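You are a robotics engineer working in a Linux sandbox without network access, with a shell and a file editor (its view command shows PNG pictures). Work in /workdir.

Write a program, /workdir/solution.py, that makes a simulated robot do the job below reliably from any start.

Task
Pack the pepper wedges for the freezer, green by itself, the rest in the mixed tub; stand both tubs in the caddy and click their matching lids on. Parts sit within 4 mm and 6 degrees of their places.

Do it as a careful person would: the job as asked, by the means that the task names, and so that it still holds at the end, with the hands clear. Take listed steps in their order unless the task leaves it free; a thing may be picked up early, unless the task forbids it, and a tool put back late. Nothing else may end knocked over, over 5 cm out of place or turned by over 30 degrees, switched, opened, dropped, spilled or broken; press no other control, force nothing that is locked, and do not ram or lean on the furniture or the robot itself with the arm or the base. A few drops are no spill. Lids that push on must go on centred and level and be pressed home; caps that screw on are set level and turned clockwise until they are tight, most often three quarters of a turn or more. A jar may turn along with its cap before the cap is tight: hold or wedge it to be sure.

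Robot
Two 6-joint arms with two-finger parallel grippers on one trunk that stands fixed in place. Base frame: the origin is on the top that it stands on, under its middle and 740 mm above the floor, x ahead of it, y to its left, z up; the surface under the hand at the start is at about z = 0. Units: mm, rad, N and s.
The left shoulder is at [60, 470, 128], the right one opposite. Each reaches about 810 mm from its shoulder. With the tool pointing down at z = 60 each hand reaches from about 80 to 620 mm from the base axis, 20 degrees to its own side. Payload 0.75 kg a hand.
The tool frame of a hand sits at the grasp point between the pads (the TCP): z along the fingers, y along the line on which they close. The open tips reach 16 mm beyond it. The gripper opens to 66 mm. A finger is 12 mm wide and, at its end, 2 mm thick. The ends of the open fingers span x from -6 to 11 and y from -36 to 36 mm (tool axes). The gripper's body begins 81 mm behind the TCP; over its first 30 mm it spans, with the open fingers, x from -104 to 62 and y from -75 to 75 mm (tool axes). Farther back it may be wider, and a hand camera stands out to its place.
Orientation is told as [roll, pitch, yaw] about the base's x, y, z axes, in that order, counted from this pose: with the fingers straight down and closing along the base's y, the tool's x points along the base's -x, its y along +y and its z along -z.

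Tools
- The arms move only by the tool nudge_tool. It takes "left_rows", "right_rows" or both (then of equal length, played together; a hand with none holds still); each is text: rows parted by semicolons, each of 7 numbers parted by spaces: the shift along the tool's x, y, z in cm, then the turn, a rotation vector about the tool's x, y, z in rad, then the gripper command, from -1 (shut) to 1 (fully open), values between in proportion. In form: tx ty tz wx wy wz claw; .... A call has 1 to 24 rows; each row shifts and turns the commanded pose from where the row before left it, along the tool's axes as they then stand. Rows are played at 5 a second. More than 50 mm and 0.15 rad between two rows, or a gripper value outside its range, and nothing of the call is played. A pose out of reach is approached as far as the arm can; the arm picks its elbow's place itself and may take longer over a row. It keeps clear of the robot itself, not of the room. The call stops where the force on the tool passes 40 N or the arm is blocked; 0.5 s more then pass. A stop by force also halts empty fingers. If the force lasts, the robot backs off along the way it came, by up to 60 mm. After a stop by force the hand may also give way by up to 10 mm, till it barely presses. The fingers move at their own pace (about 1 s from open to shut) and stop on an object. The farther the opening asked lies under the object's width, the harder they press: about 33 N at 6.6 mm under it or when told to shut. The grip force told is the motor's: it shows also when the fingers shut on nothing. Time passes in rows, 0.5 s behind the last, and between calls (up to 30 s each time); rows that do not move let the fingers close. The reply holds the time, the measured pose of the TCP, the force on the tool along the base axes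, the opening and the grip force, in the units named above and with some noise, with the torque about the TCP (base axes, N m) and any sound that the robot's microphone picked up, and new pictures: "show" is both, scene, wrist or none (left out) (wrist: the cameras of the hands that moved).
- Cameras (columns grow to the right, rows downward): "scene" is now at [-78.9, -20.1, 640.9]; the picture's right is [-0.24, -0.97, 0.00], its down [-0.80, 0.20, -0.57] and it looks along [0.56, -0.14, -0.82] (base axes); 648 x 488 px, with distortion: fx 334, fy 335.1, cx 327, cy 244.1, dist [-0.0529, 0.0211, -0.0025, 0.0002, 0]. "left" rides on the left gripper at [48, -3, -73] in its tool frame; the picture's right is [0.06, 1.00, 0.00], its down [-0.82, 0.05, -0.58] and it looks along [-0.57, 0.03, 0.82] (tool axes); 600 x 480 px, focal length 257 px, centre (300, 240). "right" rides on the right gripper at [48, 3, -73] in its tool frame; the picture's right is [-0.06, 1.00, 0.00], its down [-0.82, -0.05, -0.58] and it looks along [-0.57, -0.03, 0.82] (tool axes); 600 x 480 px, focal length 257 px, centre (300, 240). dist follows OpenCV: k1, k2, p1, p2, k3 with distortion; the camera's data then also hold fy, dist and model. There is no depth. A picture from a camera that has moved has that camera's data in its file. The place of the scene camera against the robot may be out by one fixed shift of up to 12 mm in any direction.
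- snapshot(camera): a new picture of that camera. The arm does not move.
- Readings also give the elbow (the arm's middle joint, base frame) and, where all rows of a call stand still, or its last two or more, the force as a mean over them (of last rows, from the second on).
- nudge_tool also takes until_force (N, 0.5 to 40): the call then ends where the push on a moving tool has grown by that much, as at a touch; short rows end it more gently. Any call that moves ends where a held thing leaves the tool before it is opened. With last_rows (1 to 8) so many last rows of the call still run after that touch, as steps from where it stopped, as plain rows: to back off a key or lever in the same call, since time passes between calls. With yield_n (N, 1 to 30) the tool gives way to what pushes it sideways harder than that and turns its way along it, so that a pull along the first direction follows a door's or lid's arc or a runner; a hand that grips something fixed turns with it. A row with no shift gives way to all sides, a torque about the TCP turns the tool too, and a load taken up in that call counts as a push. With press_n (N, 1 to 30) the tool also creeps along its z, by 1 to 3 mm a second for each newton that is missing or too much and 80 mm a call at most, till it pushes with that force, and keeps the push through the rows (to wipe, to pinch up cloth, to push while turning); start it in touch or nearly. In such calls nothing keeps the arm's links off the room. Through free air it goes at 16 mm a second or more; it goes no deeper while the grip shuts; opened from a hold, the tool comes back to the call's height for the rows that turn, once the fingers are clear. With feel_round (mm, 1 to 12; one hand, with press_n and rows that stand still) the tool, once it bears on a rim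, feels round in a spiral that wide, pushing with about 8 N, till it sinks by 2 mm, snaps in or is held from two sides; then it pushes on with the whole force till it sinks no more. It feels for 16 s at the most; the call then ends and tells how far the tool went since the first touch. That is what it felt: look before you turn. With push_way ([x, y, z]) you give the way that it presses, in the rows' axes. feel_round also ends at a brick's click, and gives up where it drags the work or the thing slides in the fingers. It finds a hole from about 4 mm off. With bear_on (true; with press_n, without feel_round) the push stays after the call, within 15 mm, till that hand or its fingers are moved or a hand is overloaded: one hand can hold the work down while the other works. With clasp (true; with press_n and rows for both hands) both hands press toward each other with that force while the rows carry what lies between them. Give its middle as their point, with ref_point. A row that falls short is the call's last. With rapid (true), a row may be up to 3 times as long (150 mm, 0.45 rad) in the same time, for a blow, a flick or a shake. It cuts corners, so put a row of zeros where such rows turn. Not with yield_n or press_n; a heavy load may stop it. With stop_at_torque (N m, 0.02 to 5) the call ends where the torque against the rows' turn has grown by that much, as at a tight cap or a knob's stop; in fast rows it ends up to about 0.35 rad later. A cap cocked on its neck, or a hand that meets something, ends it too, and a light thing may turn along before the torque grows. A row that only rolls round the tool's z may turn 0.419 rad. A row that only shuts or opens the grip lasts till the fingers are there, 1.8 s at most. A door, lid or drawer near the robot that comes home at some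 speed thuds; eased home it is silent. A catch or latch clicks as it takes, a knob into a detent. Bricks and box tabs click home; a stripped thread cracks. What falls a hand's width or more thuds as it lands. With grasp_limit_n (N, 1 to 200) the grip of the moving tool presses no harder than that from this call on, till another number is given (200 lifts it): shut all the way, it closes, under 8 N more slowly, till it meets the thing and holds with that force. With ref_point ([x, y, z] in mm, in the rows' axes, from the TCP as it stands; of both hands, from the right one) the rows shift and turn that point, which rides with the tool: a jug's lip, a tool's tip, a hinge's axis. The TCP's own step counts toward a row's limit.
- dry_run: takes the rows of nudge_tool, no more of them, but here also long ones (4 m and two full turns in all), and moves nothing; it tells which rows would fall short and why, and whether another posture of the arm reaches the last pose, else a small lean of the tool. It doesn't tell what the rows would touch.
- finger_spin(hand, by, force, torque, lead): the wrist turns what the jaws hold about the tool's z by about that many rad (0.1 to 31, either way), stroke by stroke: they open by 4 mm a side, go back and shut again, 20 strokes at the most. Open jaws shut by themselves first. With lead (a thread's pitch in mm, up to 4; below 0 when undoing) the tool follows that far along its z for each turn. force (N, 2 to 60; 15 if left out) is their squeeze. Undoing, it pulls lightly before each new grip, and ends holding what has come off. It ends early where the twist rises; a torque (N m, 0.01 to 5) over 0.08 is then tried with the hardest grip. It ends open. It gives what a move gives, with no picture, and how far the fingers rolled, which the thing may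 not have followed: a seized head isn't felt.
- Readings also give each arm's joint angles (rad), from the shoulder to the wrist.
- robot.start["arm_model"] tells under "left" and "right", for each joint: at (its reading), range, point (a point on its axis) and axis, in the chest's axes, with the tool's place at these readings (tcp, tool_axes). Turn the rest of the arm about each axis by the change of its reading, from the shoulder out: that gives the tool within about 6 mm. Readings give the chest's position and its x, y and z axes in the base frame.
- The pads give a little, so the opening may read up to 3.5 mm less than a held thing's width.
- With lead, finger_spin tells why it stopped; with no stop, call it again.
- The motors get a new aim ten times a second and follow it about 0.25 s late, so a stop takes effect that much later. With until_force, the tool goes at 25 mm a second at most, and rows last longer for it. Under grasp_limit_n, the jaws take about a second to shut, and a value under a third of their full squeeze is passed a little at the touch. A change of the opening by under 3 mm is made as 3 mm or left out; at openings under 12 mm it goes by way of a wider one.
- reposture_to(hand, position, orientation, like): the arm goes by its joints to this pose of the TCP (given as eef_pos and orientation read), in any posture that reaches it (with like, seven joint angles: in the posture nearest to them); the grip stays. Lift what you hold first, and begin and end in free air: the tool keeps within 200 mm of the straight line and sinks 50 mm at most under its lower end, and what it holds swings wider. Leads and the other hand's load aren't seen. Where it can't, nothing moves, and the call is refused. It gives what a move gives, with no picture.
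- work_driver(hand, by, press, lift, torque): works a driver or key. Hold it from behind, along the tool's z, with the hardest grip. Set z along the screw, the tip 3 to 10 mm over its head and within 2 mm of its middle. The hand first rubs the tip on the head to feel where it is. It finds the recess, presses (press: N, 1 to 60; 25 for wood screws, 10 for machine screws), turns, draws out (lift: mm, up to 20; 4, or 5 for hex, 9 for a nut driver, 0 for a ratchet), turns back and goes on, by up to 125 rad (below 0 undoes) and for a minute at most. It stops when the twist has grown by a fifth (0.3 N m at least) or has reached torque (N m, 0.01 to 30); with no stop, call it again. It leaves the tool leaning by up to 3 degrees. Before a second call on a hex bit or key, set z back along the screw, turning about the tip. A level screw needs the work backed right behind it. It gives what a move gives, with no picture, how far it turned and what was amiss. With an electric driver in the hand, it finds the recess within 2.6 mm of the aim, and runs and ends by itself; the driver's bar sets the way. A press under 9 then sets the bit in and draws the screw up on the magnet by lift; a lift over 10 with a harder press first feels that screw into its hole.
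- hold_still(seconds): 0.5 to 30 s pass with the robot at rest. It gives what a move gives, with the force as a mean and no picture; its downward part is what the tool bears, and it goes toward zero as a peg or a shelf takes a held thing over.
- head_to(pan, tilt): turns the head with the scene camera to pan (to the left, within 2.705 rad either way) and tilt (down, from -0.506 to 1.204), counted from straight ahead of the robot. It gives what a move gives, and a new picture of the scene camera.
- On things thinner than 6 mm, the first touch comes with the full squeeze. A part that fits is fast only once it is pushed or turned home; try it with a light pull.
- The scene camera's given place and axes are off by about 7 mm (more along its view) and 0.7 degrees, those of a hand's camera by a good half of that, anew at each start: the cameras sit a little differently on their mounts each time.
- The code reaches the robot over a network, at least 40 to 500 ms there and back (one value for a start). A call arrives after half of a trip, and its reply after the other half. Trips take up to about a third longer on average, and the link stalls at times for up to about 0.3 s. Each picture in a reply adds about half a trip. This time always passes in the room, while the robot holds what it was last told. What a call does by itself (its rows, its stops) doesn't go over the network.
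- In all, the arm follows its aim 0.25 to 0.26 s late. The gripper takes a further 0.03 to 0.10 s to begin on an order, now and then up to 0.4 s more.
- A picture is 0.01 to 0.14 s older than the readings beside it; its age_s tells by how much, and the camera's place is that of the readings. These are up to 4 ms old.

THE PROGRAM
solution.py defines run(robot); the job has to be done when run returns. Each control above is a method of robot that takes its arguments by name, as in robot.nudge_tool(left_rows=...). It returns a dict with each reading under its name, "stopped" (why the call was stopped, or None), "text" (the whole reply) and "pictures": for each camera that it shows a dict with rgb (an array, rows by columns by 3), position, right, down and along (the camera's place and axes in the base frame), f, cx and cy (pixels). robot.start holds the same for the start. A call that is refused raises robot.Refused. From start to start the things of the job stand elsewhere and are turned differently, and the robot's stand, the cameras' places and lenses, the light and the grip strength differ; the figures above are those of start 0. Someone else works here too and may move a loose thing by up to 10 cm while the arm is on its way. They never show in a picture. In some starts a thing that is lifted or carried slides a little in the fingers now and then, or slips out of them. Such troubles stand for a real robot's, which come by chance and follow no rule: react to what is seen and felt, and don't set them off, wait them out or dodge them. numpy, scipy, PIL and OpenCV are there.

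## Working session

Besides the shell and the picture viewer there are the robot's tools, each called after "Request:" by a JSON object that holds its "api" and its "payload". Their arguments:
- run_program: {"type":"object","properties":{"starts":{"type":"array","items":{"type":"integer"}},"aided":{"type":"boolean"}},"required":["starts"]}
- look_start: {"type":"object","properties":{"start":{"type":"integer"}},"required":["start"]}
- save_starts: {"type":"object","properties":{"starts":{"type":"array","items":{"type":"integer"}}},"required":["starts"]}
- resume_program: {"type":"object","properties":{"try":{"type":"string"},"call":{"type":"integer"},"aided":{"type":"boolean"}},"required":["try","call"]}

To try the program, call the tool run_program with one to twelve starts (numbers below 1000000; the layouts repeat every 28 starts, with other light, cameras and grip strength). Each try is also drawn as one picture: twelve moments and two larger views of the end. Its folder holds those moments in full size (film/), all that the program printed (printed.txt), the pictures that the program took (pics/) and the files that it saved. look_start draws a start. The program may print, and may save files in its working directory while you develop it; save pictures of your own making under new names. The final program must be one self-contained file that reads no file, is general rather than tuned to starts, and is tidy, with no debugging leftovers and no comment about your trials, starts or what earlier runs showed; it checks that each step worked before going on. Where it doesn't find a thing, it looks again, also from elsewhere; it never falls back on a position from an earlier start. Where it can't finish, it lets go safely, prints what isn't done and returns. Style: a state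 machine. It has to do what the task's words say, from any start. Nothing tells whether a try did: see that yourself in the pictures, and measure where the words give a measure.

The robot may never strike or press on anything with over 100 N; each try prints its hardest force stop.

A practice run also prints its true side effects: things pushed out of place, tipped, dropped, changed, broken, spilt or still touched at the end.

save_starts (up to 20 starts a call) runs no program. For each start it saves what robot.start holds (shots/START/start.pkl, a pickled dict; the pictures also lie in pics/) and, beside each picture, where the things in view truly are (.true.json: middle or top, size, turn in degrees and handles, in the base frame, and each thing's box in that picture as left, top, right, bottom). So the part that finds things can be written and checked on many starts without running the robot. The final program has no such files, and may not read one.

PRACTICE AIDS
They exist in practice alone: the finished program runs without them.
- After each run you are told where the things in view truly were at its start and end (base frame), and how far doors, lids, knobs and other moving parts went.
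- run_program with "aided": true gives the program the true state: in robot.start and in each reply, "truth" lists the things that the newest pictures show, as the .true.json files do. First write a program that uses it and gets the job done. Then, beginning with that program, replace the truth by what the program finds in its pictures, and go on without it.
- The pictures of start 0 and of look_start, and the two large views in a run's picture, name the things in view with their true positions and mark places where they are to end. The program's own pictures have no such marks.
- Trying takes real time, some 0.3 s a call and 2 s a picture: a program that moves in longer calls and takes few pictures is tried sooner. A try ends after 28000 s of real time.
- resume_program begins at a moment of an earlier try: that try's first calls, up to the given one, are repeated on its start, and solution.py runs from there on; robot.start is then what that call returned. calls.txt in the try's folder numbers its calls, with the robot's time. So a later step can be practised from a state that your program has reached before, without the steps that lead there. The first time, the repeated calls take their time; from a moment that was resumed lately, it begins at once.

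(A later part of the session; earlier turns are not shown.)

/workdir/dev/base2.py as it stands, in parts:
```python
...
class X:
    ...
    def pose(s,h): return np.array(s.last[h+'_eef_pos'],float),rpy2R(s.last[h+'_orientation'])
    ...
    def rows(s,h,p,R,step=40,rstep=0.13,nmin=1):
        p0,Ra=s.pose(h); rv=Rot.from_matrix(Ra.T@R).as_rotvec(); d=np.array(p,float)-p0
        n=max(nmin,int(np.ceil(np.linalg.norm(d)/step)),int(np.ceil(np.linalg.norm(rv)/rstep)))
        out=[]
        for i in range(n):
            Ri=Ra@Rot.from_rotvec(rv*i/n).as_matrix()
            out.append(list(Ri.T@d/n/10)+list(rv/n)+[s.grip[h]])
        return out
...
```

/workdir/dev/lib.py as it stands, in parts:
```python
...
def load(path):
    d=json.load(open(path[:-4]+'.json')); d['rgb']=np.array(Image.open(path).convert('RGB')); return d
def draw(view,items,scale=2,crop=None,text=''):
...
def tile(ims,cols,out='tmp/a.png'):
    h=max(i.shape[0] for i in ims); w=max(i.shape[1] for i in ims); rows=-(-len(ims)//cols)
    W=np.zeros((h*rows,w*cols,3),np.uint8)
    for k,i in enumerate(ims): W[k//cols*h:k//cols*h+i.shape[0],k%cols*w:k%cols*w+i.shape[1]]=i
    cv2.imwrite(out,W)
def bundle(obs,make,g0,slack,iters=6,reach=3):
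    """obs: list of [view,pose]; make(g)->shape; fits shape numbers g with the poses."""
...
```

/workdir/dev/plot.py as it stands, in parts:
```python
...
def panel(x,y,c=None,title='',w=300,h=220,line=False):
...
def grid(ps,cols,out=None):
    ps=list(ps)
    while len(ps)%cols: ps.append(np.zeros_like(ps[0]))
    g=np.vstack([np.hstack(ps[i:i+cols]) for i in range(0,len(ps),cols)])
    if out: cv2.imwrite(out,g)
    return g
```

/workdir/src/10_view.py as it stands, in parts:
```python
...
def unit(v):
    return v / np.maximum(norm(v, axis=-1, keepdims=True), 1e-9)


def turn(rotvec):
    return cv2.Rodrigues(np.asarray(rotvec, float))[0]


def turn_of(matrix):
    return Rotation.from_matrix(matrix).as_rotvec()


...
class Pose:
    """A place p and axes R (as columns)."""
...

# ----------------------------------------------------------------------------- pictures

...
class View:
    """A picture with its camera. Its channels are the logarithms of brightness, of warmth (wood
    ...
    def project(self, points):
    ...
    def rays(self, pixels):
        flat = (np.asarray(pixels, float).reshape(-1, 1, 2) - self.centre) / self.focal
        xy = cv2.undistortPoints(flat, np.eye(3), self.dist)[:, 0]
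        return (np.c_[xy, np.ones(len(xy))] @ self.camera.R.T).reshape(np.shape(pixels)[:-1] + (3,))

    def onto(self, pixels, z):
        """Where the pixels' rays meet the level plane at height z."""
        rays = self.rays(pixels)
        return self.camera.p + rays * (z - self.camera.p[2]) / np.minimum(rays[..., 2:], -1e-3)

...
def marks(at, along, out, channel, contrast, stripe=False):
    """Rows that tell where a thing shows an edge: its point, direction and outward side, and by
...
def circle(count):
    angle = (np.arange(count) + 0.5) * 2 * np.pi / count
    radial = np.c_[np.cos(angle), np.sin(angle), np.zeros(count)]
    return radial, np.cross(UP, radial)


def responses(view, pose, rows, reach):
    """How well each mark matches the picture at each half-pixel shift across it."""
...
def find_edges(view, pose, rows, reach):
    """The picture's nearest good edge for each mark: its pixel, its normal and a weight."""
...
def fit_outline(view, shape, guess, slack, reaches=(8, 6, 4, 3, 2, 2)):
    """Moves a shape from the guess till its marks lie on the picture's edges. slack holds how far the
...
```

View /workdir/tmp/a.png

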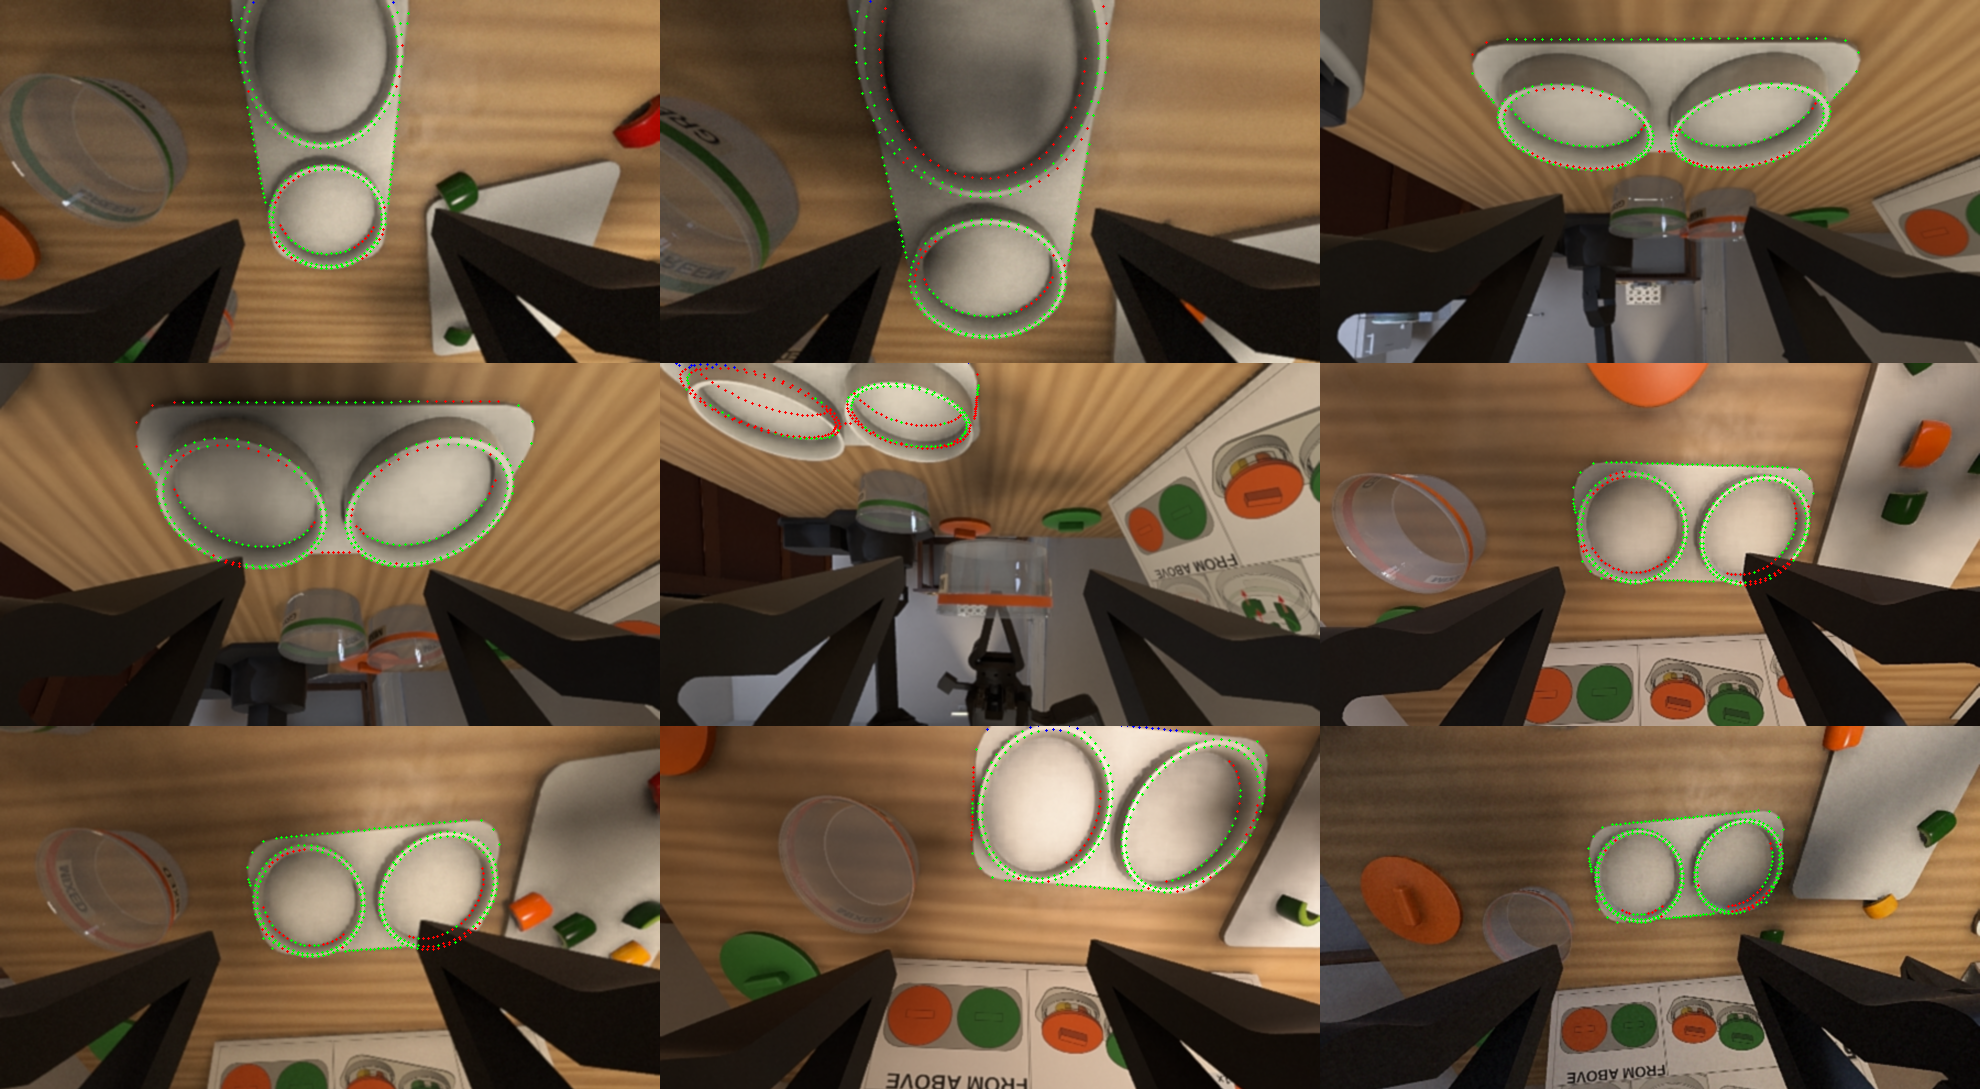

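```bash
cd /workdir; cat > dev/geo_tub.py <<'EOF'
from lib import *
def make_for(sign):
  def make(g,ref=None):
    ref=g if ref is None else ref
    def shape(eye):
        rb,z0,z1,rin,rband=g; rt=49
        rad,tan=circle(72); r=lambda z:rb+(rt-rb)*z/54
        wall=unit(rad*54-UP*(49-ref[0])); face=(unit(eye-rad*47-UP*43)*wall).sum(1); out=[]
        m=np.abs(face)>.12
        zm=(z0+z1)/2; h=(z1-z0)/2
        out.append(marks((rad*(r(zm)+rband)+UP*zm)[m],tan[m],((rad*(rt-rb)/54+UP)*h)[m],TINT,sign*.08,True))
        m=face<-.1; out.append(marks((rad*rt+UP*54)[m],tan[m],rad[m],WARM,.06))
        m=face>.1; out.append(marks((rad*rb)[m],tan[m],rad[m],WARM,.06))
        m=face<-.15; out.append(marks((rad*rin+UP*2)[m],tan[m],rad[m],WARM,.06))
        return np.vstack(out)
    return shape
  return make
g0=[42,39,46,40,0]; make=make_for(1); obs=[]
for f,c in [('007_start0/pics/029_left',(295,-103,122)),('007_start0/pics/010_right',(327,-264,0)),('007_start0/pics/015_right',(327,-264,0)),('006_start0/pics/060_left',(258,-304,0)),('004_start0/pics/018_right',(327,-264,0)),('004_start0/pics/010_right',(327,-264,0))]+[(s,None) for s in (1,4,6,12,20)]:
    if c is None:
        c=[a for a in json.load(open(f'shots/{f}/pics/000_scene.true.json'))['things'] if 'mixed' in a['name']][0]['centre'][:2]+[0]; v=View(load(f'shots/{f}/pics/000_right.png'))
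    else: v=View(load('runs/'+f+'.png'))
    best=None
    for dx in range(-16,17,8):
        for dy in range(-16,17,8):
            ft=fit_outline(v,make(g0),Pose(vec(c)+[dx,dy,0]),[20,20,10,.05,.05,0])
            if best is None or ft.merit>best.merit: best=ft
    print(f,best.pose.p-c,best.matched,best.shown); obs.append([v,best.pose])
g=bundle(obs,make,g0,[20,20,10,.05,.05,0])
ims=[]
for v,p in obs:
    print(p.p,np.degrees(p.lean)); px=v.project(p.of(np.vstack([circle(20)[0]*55+UP*z for z in(0,56)]))); lo=np.maximum(px.min(0),0); hi=px.max(0)
    ims.append(draw(v,[(p,make(g))],400/max(hi-lo),(*lo,*hi)))
tile(ims,4)
EOF
python3 dev/geo_tub.py
python3 - <<'EOF'
import numpy as np, cv2
from PIL import Image
# finger silhouettes over the starts
ims=[]
for h in ('left','right'):
    A=np.array([np.array(Image.open(f'/workdir/shots/{s}/pics/000_{h}.png').convert('RGB')) for s in range(28)])
    ims.append(np.hstack([cv2.resize(np.clip(A[s,165:245,175:425].astype(float)*1.6,0,255).astype(np.uint8),None,fx=2.5,fy=2.5,interpolation=cv2.INTER_CUBIC) for s in (2,5,9)]))
cv2.imwrite('/workdir/tmp/b.png',np.vstack(ims)[...,::-1])
import json
print([json.load(open(f'/workdir/shots/{s}/pics/000_right.json'))['f'] for s in range(28)])
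print([json.load(open(f'/workdir/shots/{s}/pics/000_scene.json'))['f'] for s in range(28)])
print([np.round(json.load(open(f'/workdir/shots/{s}/pics/000_scene.json'))['position']).tolist() for s in range(0,28,3)])
import pickle
for s in range(0,28,4):
    d=pickle.load(open(f'/workdir/shots/{s}/start.pkl','rb'))
    from scipy.spatial.transform import Rotation as Rot
    for h in('left','right'):
        R=Rot.from_euler('xyz',d[h+'_orientation']).as_matrix()@np.diag([-1,1,-1]); print(s,h,np.round(R.T@(d[h]['position']-d[h+'_eef_pos']),1),np.round(R.T@d[h]['along'],3),d[h]['cx'],d[h]['rgb'].shape,d['arm_model'][h]['point'][1],d['chest position'],end=' | ')
    print(d['head pan, tilt'])
EOF
```

```text
007_start0/pics/029_left [ 19.79 -23.03  -1.4 ] 0.46025297163321416 1.0
007_start0/pics/010_right [1.69 4.85 1.97] 0.5776213743042962 1.0
007_start0/pics/015_right [2.28 7.   0.7 ] 0.3072433858351023 0.9310344827586207
006_start0/pics/060_left [ 12.16 -70.99 -12.63] 0.41658460098848327 1.0
004_start0/pics/018_right [-0.73 -8.01 -6.6 ] 0.5605900167633652 1.0
004_start0/pics/010_right [-3.42  2.77  2.41] 0.532841311745912 1.0
1 [-2.12 -6.9  -0.74] 0.7206773481214653 1.0
4 [2.22 1.01 2.35] 0.716901665750497 1.0
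6 [-7.69 -1.27  3.62] 0.7792154310359242 1.0
12 [13.21  3.5   3.79] 0.694891904644599 1.0
20 [-8.26 -0.5   0.24] 0.5555817886525121 1.0
[42.25 39.04 46.04 41.69 -0.48] rms 0.374
[42.38 38.94 45.94 41.93 -0.47] rms 0.381
[42.47 38.85 45.85 41.94 -0.44] rms 0.378
[42.49 38.89 45.89 41.92 -0.41] rms 0.376
[42.47 38.87 45.87 41.91 -0.38] rms 0.324
[42.46 38.87 45.87 41.89 -0.41] rms 0.328
[ 309.   -135.47  121.02] 1.0124857109319092
[ 327.7  -260.41    2.9 ] 1.4358966414842782
[ 329.47 -262.49    3.68] 1.1156804013398718
[ 272.16 -388.99  -19.23] 3.853302178711325
[ 326.64 -271.97   -6.48] 1.4612314671943758
[ 325.1  -262.26    0.75] 1.531313639940671
[ 334.22 -363.97   -1.34] 0.16343553504152658
[ 330.29 -336.83    2.02] 1.3094283854611177
[ 355.57 -323.17    4.18] 0.7744730895613774
[ 429.37 -266.1     4.7 ] 4.711739946306775
[ 380.82 -268.75   -0.3 ] 1.4910315125886784
[257.1, 257.1, 257.1, 257.1, 257.1, 257.1, 257.1, 257.1, 257.1, 257.1, 257.1, 257.1, 257.1, 257.1, 257.1, 257.1, 257.1, 257.1, 257.1, 257.1, 257.1, 257.1, 257.1, 257.1, 257.1, 257.1, 257.1, 257.1]
[334.0, 287.5, 351.5, 323.5, 329.4, 255.8, 301.5, 259.4, 266.0, 265.9, 255.3, 320.8, 332.0, 267.3, 253.5, 329.7, 261.9, 258.4, 339.4, 299.3, 257.9, 267.1, 253.2, 348.2, 296.6, 264.2, 317.2, 303.3]
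[[-79.0, -20.0, 641.0], [-90.0, -36.0, 636.0], [-84.0, -33.0, 640.0], [-94.0, -25.0, 629.0], [-76.0, -20.0, 644.0], [-89.0, -21.0, 632.0], [-71.0, -17.0, 650.0], [-90.0, -10.0, 629.0], [-76.0, -29.0, 647.0], [-100.0, -38.0, 629.0]]Traceback (most recent call last):
  File "<stdin>", line 18, in <module>
KeyError: 'left'
```

View /workdir/tmp/a.png

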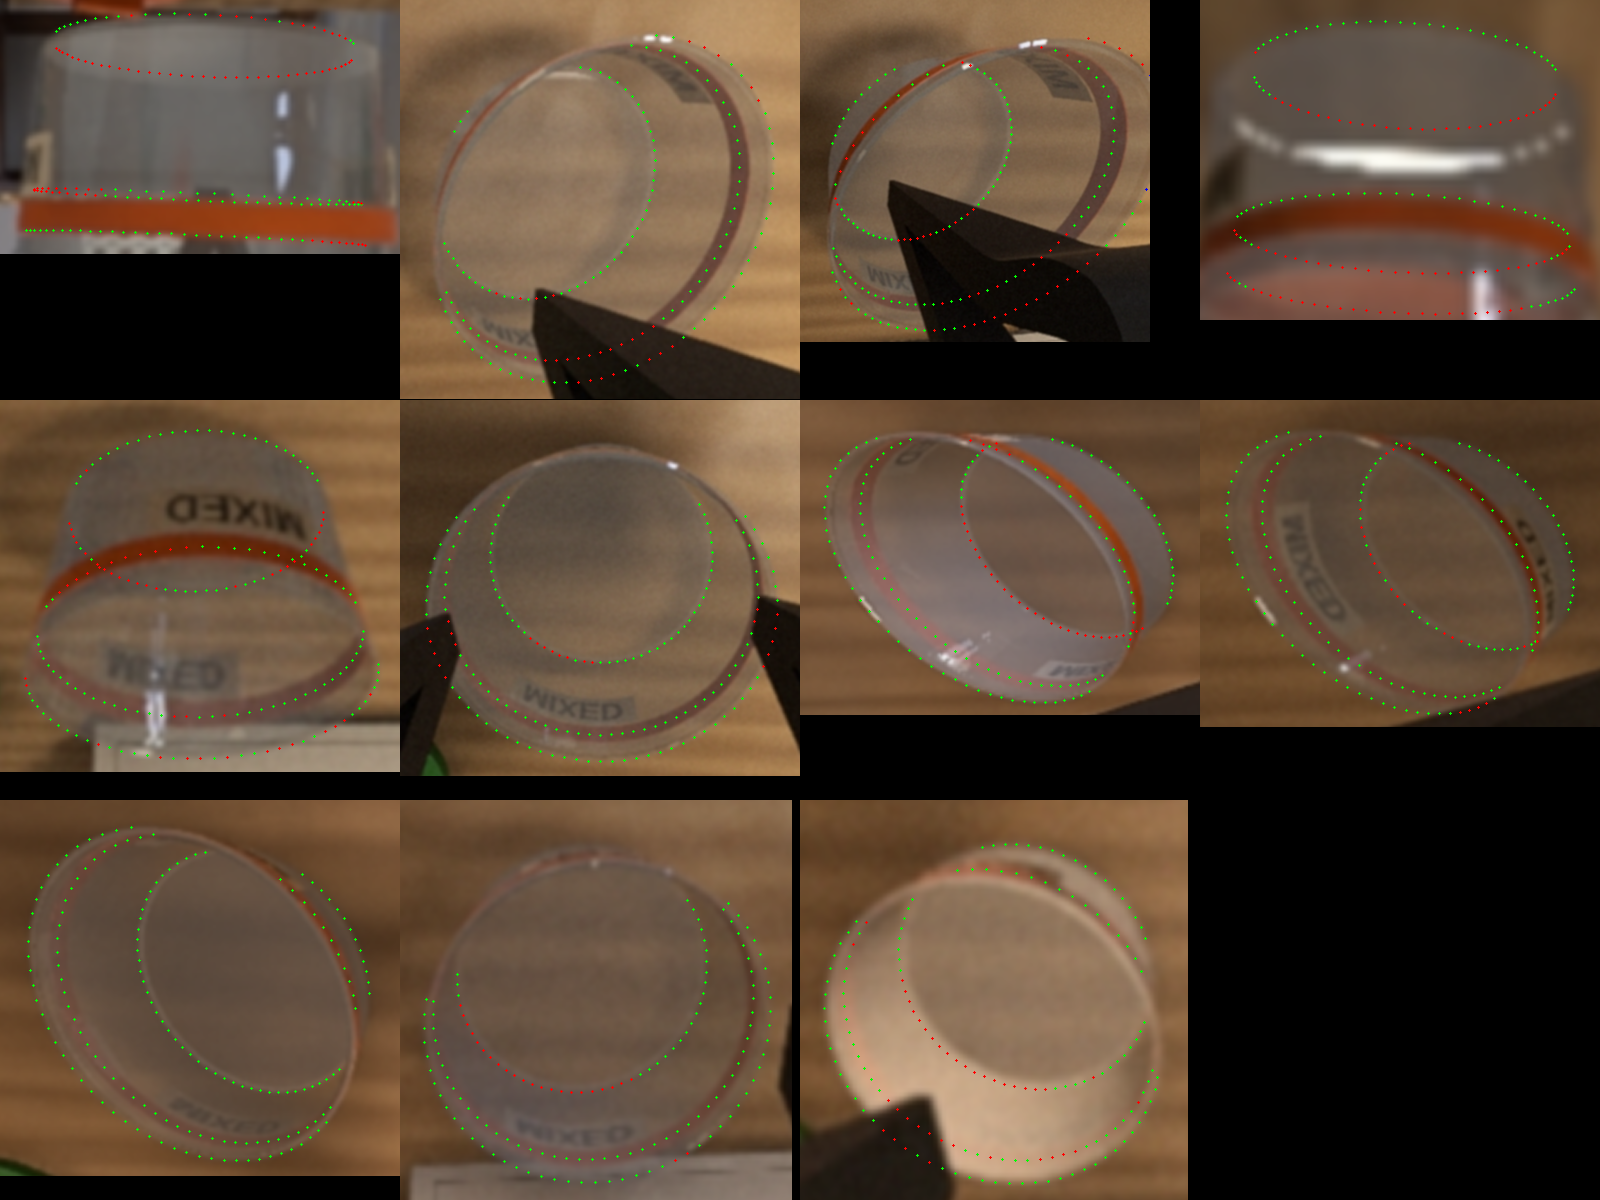

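View /workdir/tmp/b.png

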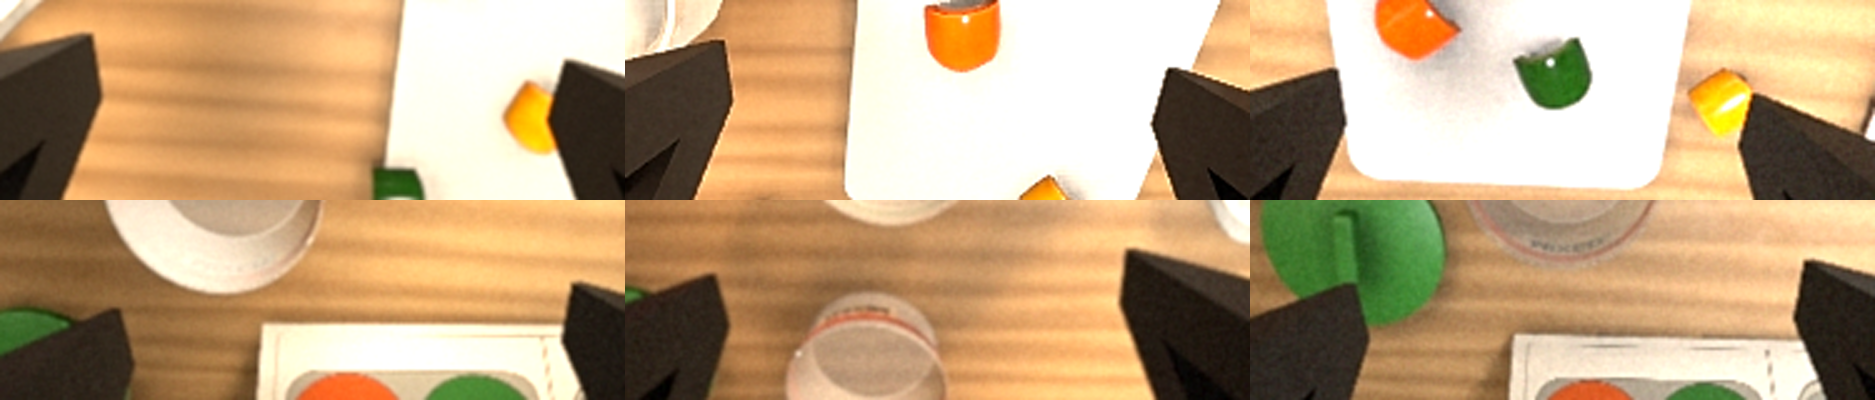

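```bash
cd /workdir; cat > dev/prof.py <<'EOF'
from lib import *; from plot import *
P=[]
for f,a,b in [('runs/007_start0/pics/010_right',(445,120),(495,120)),('runs/007_start0/pics/017_right',(520,140),(599,140)),('runs/007_start0/pics/083_right',(425,150),(455,150)),('runs/007_start0/pics/083_right',(155,150),(185,150)),('shots/4/pics/000_right',(225,170),(250,170)),('runs/004_start0/pics/022_right',(205,60),(245,60))]:
    im=load(f+'.png')['rgb'].astype(float); s=im[a[1]-2:a[1]+3,a[0]:b[0]].mean(0); x=np.arange(a[0],b[0]); L=np.log(s+6)
    P.append(panel(np.r_[x,x,x],np.r_[s[:,2],s[:,0],s[:,1]],np.repeat([0,1,2],len(x)),f[-14:],line=True))
    P.append(panel(np.r_[x,x],np.r_[L[:,0]-L[:,2],L[:,0]-1.7*L[:,1]+.7*L[:,2]],np.repeat([0,1],len(x)),'warm, tint',line=True))
grid(P[::2]+P[1::2],6,'tmp/a.png')
for s in range(0,28,4):
    d=pickle.load(open(f'/workdir/shots/{s}/start.pkl','rb'))
    for h in('left','right'):
        p=d['pictures'][h]
        R=Rotation.from_euler('xyz',d[h+'_orientation']).as_matrix()@np.diag([-1,1,-1]); print(s,np.round(R.T@(p['position']-d[h+'_eef_pos']),1),np.round(R.T@p['along']*1000),np.round(R.T@p['right']*1000),d['arm_model'][h]['point'][1],end=' | ')
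    print(d['head pan, tilt'],d['chest position'])
EOF
python3 dev/prof.py
```

```text
0 [ 47.4  -3.  -72.5] [-573.   34.  819.] [ 60. 998.   1.] [60.0, 470.0, 0.0] | 0 [ 46.7   3.4 -72.6] [-572.  -35.  819.] [-58. 998.   2.] [60.0, -470.0, 0.0] | [-0.244, 0.962] [0.2, 0.0, 128.0]
4 [ 47.3  -2.2 -72.4] [-573.   35.  819.] [ 59. 998.  -2.] [60.0, 470.0, 0.0] | 4 [ 47.4   4.1 -72.5] [-573.  -33.  819.] [-61. 998.  -2.] [60.0, -470.0, 0.0] | [-0.414, 0.942] [-0.1, 0.0, 128.0]
8 [ 47.2  -2.4 -72.2] [-573.   34.  819.] [ 61. 998.   1.] [60.0, 470.0, 0.0] | 8 [ 47.2   4.  -72.2] [-571.  -34.  820.] [-60. 998.  -0.] [60.0, -470.0, 0.0] | [-0.374, 0.899] [0.0, 0.1, 127.9]
12 [ 47.7  -1.8 -72.3] [-574.   35.  818.] [ 59. 998.  -2.] [60.0, 470.0, 0.0] | 12 [ 48.3   3.7 -72.5] [-574.  -35.  818.] [-60. 998.   0.] [60.0, -470.0, 0.0] | [-0.234, 0.929] [0.3, -0.1, 128.1]
16 [ 48.4  -2.4 -72.6] [-575.   34.  818.] [ 59. 998.  -0.] [60.0, 470.0, 0.0] | 16 [ 51.3   3.3 -70.5] [-574.  -36.  818.] [-62. 998.   0.] [60.0, -470.0, 0.0] | [-0.297, 0.986] [-0.1, -0.1, 127.9]
20 [ 48.6  -2.9 -72.1] [-573.   33.  819.] [ 59. 998.   1.] [60.0, 470.0, 0.0] | 20 [ 48.8   2.7 -72.3] [-574.  -35.  818.] [-62. 998.  -0.] [60.0, -470.0, 0.0] | [-0.209, 1.164] [-0.1, 0.1, 128.0]
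24 [ 47.8  -3.3 -72.3] [-574.   35.  818.] [ 60. 998.  -1.] [60.0, 470.0, 0.0] | 24 [ 47.4   1.8 -72.2] [-575.  -34.  818.] [-59. 998.  -0.] [60.0, -470.0, 0.0] | [-0.339, 0.888] [-0.1, 0.1, 128.0]
```

View /workdir/tmp/a.png

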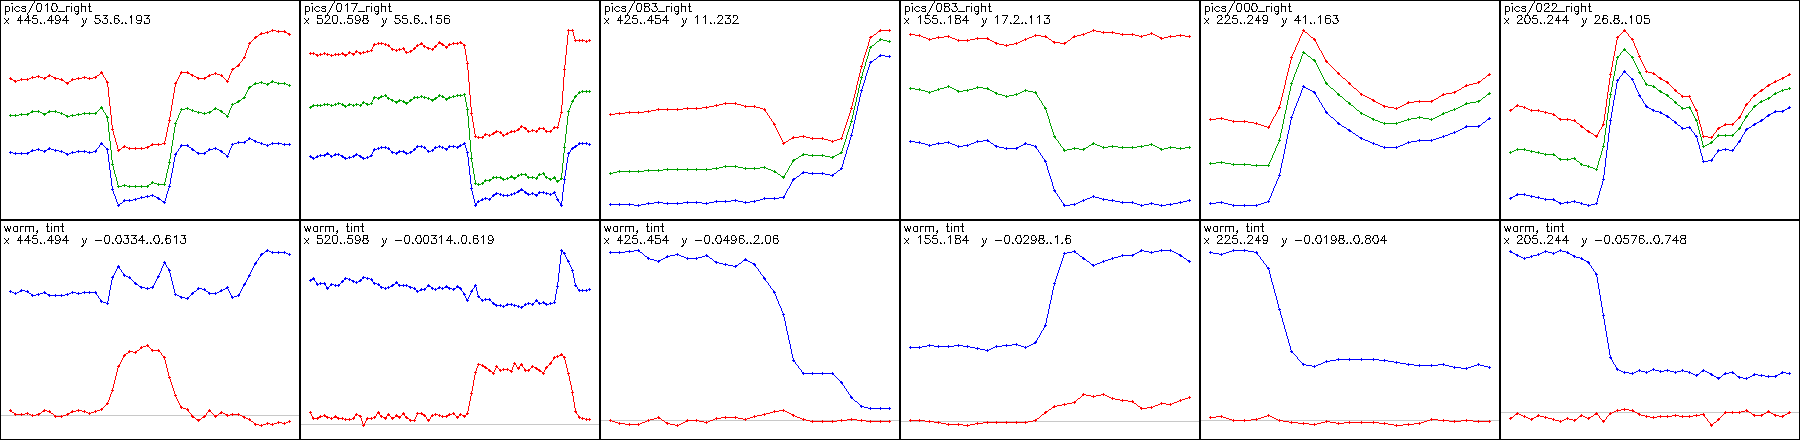

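```bash
cd /workdir; cat > dev/t.py <<'EOF'
from lib import *
src=open('dev/geo_tub.py').read(); exec(src[:src.index('g0=')])
v=View(load('runs/007_start0/pics/010_right.png')); sh=make_for(1)([42.5,39,46,41.9,-.4])
f=fit_outline(v,sh,Pose([327.7,-260.4,2.9]),[20,20,10,.05,.05,0]); rows=sh(f.pose.inv().of(v.camera.p))
px,ac,s,m,shown=responses(v,f.pose,rows,8)
for i in (12,16,20): print(px[i],ac[i],rows[i],m[i],sep='\n')
EOF
python3 dev/t.py
```

```text
[444.67 188.09]
[0.79 0.61]
[21.8  41.88 42.5  -0.89  0.46  0.    0.19  0.37  3.5   2.    0.08  1.  ]
[-1.02 -0.71 -0.44 -0.31 -0.23 -0.18 -0.13 -0.04  0.06  0.18  0.26  0.4   0.64  0.94  1.25  1.43  1.5   1.43  1.23  0.95  0.65  0.42  0.31  0.26  0.22  0.17  0.07 -0.09 -0.27 -0.42 -0.59 -0.76 -0.87]
[459.99 162.19]
[0.92 0.39]
[ 6.16 46.81 42.5  -0.99  0.13  0.    0.05  0.42  3.5   2.    0.08  1.  ]
[-0.51 -0.27 -0.13 -0.05 -0.09 -0.17 -0.23 -0.31 -0.28 -0.13  0.18  0.56  0.92  1.26  1.55  1.72  1.64  1.39  1.15  0.93  0.68  0.42  0.23  0.1   0.05 -0.05 -0.11 -0.12 -0.1  -0.07 -0.19 -0.56 -0.95]
[467.81 132.58]
[0.99 0.1 ]
[-10.22  46.1   42.5   -0.98  -0.22   0.    -0.09   0.41   3.5    2.     0.08   1.  ]
[-0.41 -0.22 -0.07 -0.04 -0.07 -0.16 -0.28 -0.34 -0.32 -0.13  0.12  0.47  0.77  1.09  1.35  1.52  1.54  1.45  1.25  1.01  0.75  0.45  0.23  0.07  0.03  0.08  0.15  0.22  0.26  0.24  0.12 -0.12 -0.45]
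```

```bash
cd /workdir
cat > dev/geo_fing.py <<'EOF'
from lib import *
def toolpose(d,h): return Pose(d[h+'_eef_pos'],Rotation.from_euler('xyz',d[h+'_orientation']).as_matrix()@np.diag([-1,1,-1]))
def make_w(w):
  def make(g,ref=None):
    def shape(eye):
        ax,bx,oy,ox,ix,ay=g; out=[]
        for s in (-1,1):
            A=vec(ax,s*(w/2+ay),16); B=vec(bx,s*w/2,16); O=vec(ox,s*oy,-1); I=vec(ix,0,-1); A0=vec(ax,s*w/2,16)
            t=np.linspace(.15,.85,7)[:,None]; out.append(marks(A0+(B-A0)*t,np.tile(unit(B-A0),(7,1)),np.tile([0,-s,0],(7,1)),LIGHT,.4))
            t=np.linspace(2,24,12)[:,None]; out.append(marks(A+O*t,np.tile(unit(O),(12,1)),np.tile([1,0,.5],(12,1)),LIGHT,.4))
            t=np.linspace(2,24,12)[:,None]; out.append(marks(B+I*t,np.tile(unit(I),(12,1)),np.tile([0,-s,0],(12,1)),LIGHT,.4))
        return np.vstack(out)
    return shape
  return make
obs=[]; g0=np.array([6,-6,.45,.25,-.25,1.5])
for s in range(28):
    d=pickle.load(open(f'shots/{s}/start.pkl','rb'))
    for h in('left','right'):
        v=View(d['pictures'][h]); v.camera=toolpose(d,h).inv()*v.camera; obs.append([v,Pose([0,0,0])])
v=obs[1][0]
for px in [(398,190),(392,212),(500,226),(440,290),(218,201),(221,223)]:
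    r=v.rays(np.array(px,float)); print(px,[v.camera.p+r*(y-v.camera.p[1])/r[1] for y in ([33,35] if px[0]>300 else [-33,-35])],v.onto(np.array(px,float),16) if 0 else v.camera.p+r*(16-v.camera.p[2])/r[2])
sh=make_w(66)(g0)
tile([draw(o[0],[(o[1],sh)],2,(120,160,480,330)) for o in obs[:4]],2)
EOF
python3 dev/geo_fing.py
```

```text
(398, 190) [array([10.37, 33.  ,  4.64]), array([ 7.91, 35.  ,  9.86])] [ 5.02 37.35 16.  ]
(392, 212) [array([ 1.19, 33.  ,  6.63]), array([-1.89, 35.  , 11.99])] [-4.19 36.5  16.  ]
(500, 226) [array([ 23.88,  33.  , -38.85]), array([ 22.33,  35.  , -36.57])] [-13.19  81.06  16.  ]
(440, 290) [array([  1.55,  33.  , -30.84]), array([ -1.51,  35.  , -28.02])] [-49.09  66.17  16.  ]
(218, 201) [array([  1.06, -33.  ,  22.99]), array([ -1.45, -35.  ,  28.24])] [  4.4  -30.33  16.  ]
(221, 223) [array([ -7.62, -33.  ,  19.87]), array([-10.6 , -35.  ,  24.94])] [ -5.35 -31.48  16.  ]
```

View /workdir/tmp/a.png

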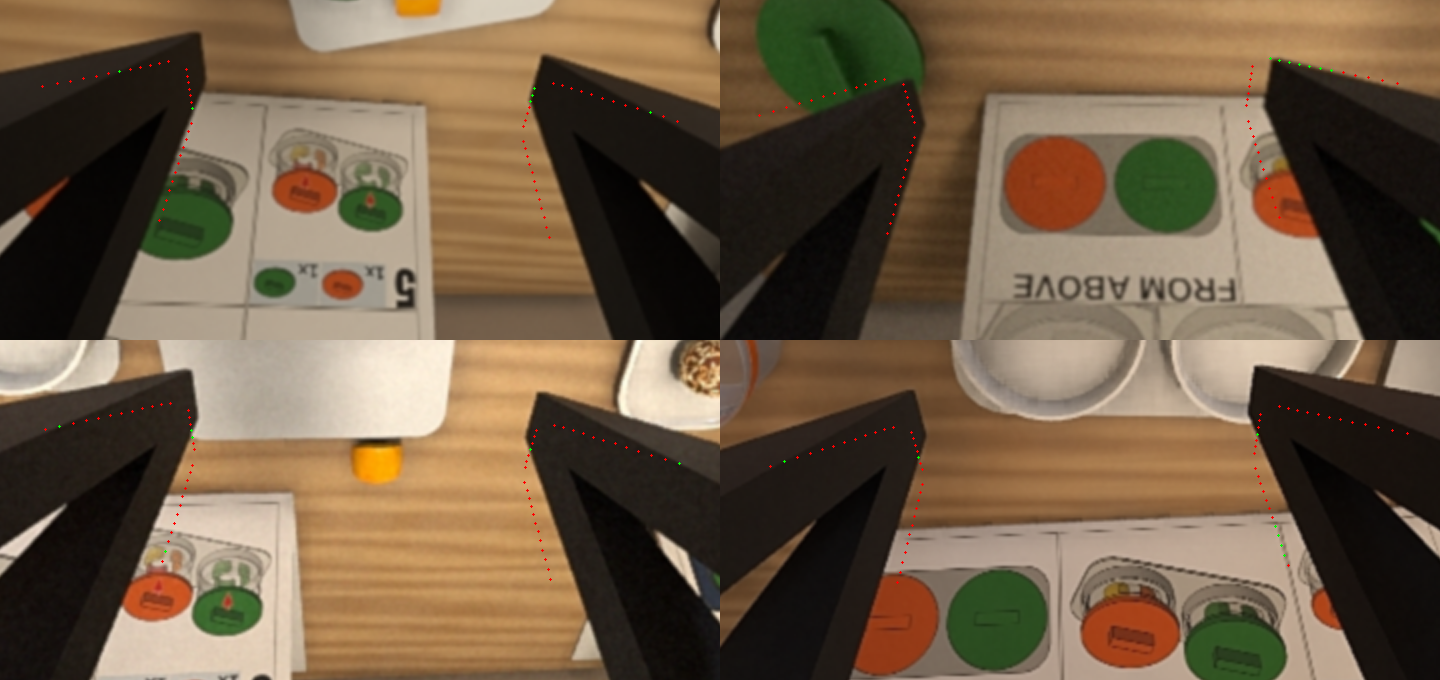

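```bash
cd /workdir; cat > dev/geo_fing.py <<'EOF'
from lib import *
from scipy.optimize import least_squares
def toolpose(d,h): return Pose(d[h+'_eef_pos'],Rotation.from_euler('xyz',d[h+'_orientation']).as_matrix()@np.diag([-1,1,-1]))
def fingers(g,w):
    ax,bx,ox,oy,ix,iy,gap=g; out=[]
    for s in (-1,1):
        A=vec(ax,s*(w/2+gap),16); B=vec(bx,s*(w/2+gap),16); O=vec(ox,s*oy,-1); I=vec(ix,s*iy,-1)
        t=np.linspace(.2,.8,6)[:,None]; out.append(marks(A+(B-A)*t,B-A,[0,-s,0],LIGHT,.4))
        t=np.linspace(3,22,10)[:,None]; out.append(marks(A+O*t,O,[1,0,.5],LIGHT,.4))
        t=np.linspace(3,22,10)[:,None]; out.append(marks(B+I*t,I,[0,-s,0],LIGHT,.4))
    return np.vstack(out)
g=np.array([8,-3,.25,.38,-.3,0,1.]); obs=[]; M={}
for s in range(28):
    d=pickle.load(open(f'shots/{s}/start.pkl','rb'))
    for h in('left','right'):
        v=View(d['pictures'][h]); v.camera=toolpose(d,h).inv()*v.camera; obs.append([v,66,len(M)]); M[len(M)]=Pose([0,0,0])
for f,w in [('006_start0/pics/007_right',36),('007_start0/pics/047_right',19.9),('007_start0/pics/105_right',39.8),('006_start0/pics/010_right',36),('004_start0/pics/006_right',66)]:
    obs.append([View(load('runs/'+f+'.png'),obs[1][0].camera),w,1])
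for it in range(4):
    for k in M:
        v,w,_=obs[k]; c=[fit_outline(v,lambda e:fingers(g,w),Pose([dx,dy,0]),[3,3,3,.005,.005,.005]) for dx in(-4,0,4) for dy in(-4,0,4)]
        M[k]=max(c,key=lambda f:f.merit).pose
    E=[find_edges(v,M[k],fingers(g,w),5 if it<2 else 2) for v,w,k in obs]
    def res(x):
        o=[]
        for (v,w,k),(e,a,wt,s) in zip(obs,E):
            d=x[7+6*k:13+6*k]; o.append(((v.project(Pose(d[:3],turn(d[3:]/100)).of(fingers(x[:7],w)[:,:3]))-e)*a).sum(1)*np.sqrt(wt))
        return np.concatenate(o+[(x[7:].reshape(-1,6)*[.1,.1,.1,1,1,1]).ravel(),(x[5:6])*3])
    r=least_squares(res,np.concatenate([g]+[np.r_[M[k].p,turn_of(M[k].R)*100] for k in M]),loss='cauchy',f_scale=.5,max_nfev=6)
    g=r.x[:7]; D=r.x[7:].reshape(-1,6); print(np.round(g,3).tolist(),np.sqrt(np.mean(np.minimum(r.fun**2,1))),D.mean(0),D.std(0))
print(D[:12])
tile([draw(o[0],[(M[o[2]],lambda e:fingers(g,o[1]))],1.5,(120,160,480,330)) for o in obs[:4]+obs[-5:]],3)
EOF
time python3 dev/geo_fing.py
```

```text
[8.355, -3.247, 0.221, 0.399, -0.281, 0.019, 0.907] 0.5750223160085015 [ 0.19 -0.04  1.03 -0.02  0.05  0.03] [2.94 2.45 2.48 0.07 0.03 0.16]
[8.543, -3.811, 0.199, 0.452, -0.175, 0.025, 0.629] 0.5364290516156623 [ 0.47  0.13  0.38 -0.03  0.03  0.09] [3.08 2.52 3.09 0.16 0.05 0.34]
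[8.553, -3.342, 0.19, 0.48, -0.269, 0.059, 0.591] 0.24665910589030618 [ 0.41 -0.08  0.58 -0.03  0.02  0.07] [3.31 2.42 3.19 0.14 0.06 0.3 ]
[8.579, -2.004, 0.188, 0.486, -0.325, 0.081, 0.063] 0.18357919703750916 [0.48 0.01 0.6  0.02 0.   0.09] [3.35 2.43 3.68 0.21 0.2  0.46]
[[ 1.13  1.88  4.39  0.29  0.01  0.89]
 [-1.81  2.9  -2.29  0.56  0.45  0.1 ]
 [ 2.3   0.21  4.01  0.11 -0.37  0.4 ]
 [ 5.6   3.38 -3.93  0.31 -0.23  0.61]
 [ 4.38  1.61 -4.1   0.29  0.19  0.01]
 [-3.47  3.75 -4.35  0.01 -0.2   0.07]
 [-1.71  2.97  3.94  0.15  0.16  0.46]
 [ 1.82 -0.47  1.23  0.02 -0.09 -0.33]
 [-2.17  2.74  1.16 -0.12  0.13  0.2 ]
 [ 5.06 -2.56 -4.6  -0.32 -0.29  0.64]
 [ 0.81  1.86  1.08  0.13 -0.08  0.79]
 [-2.16 -1.15  6.01 -0.16  0.04 -0.21]]
real	1m18.679s
user	1m6.918s
sys	0m0.841s
```

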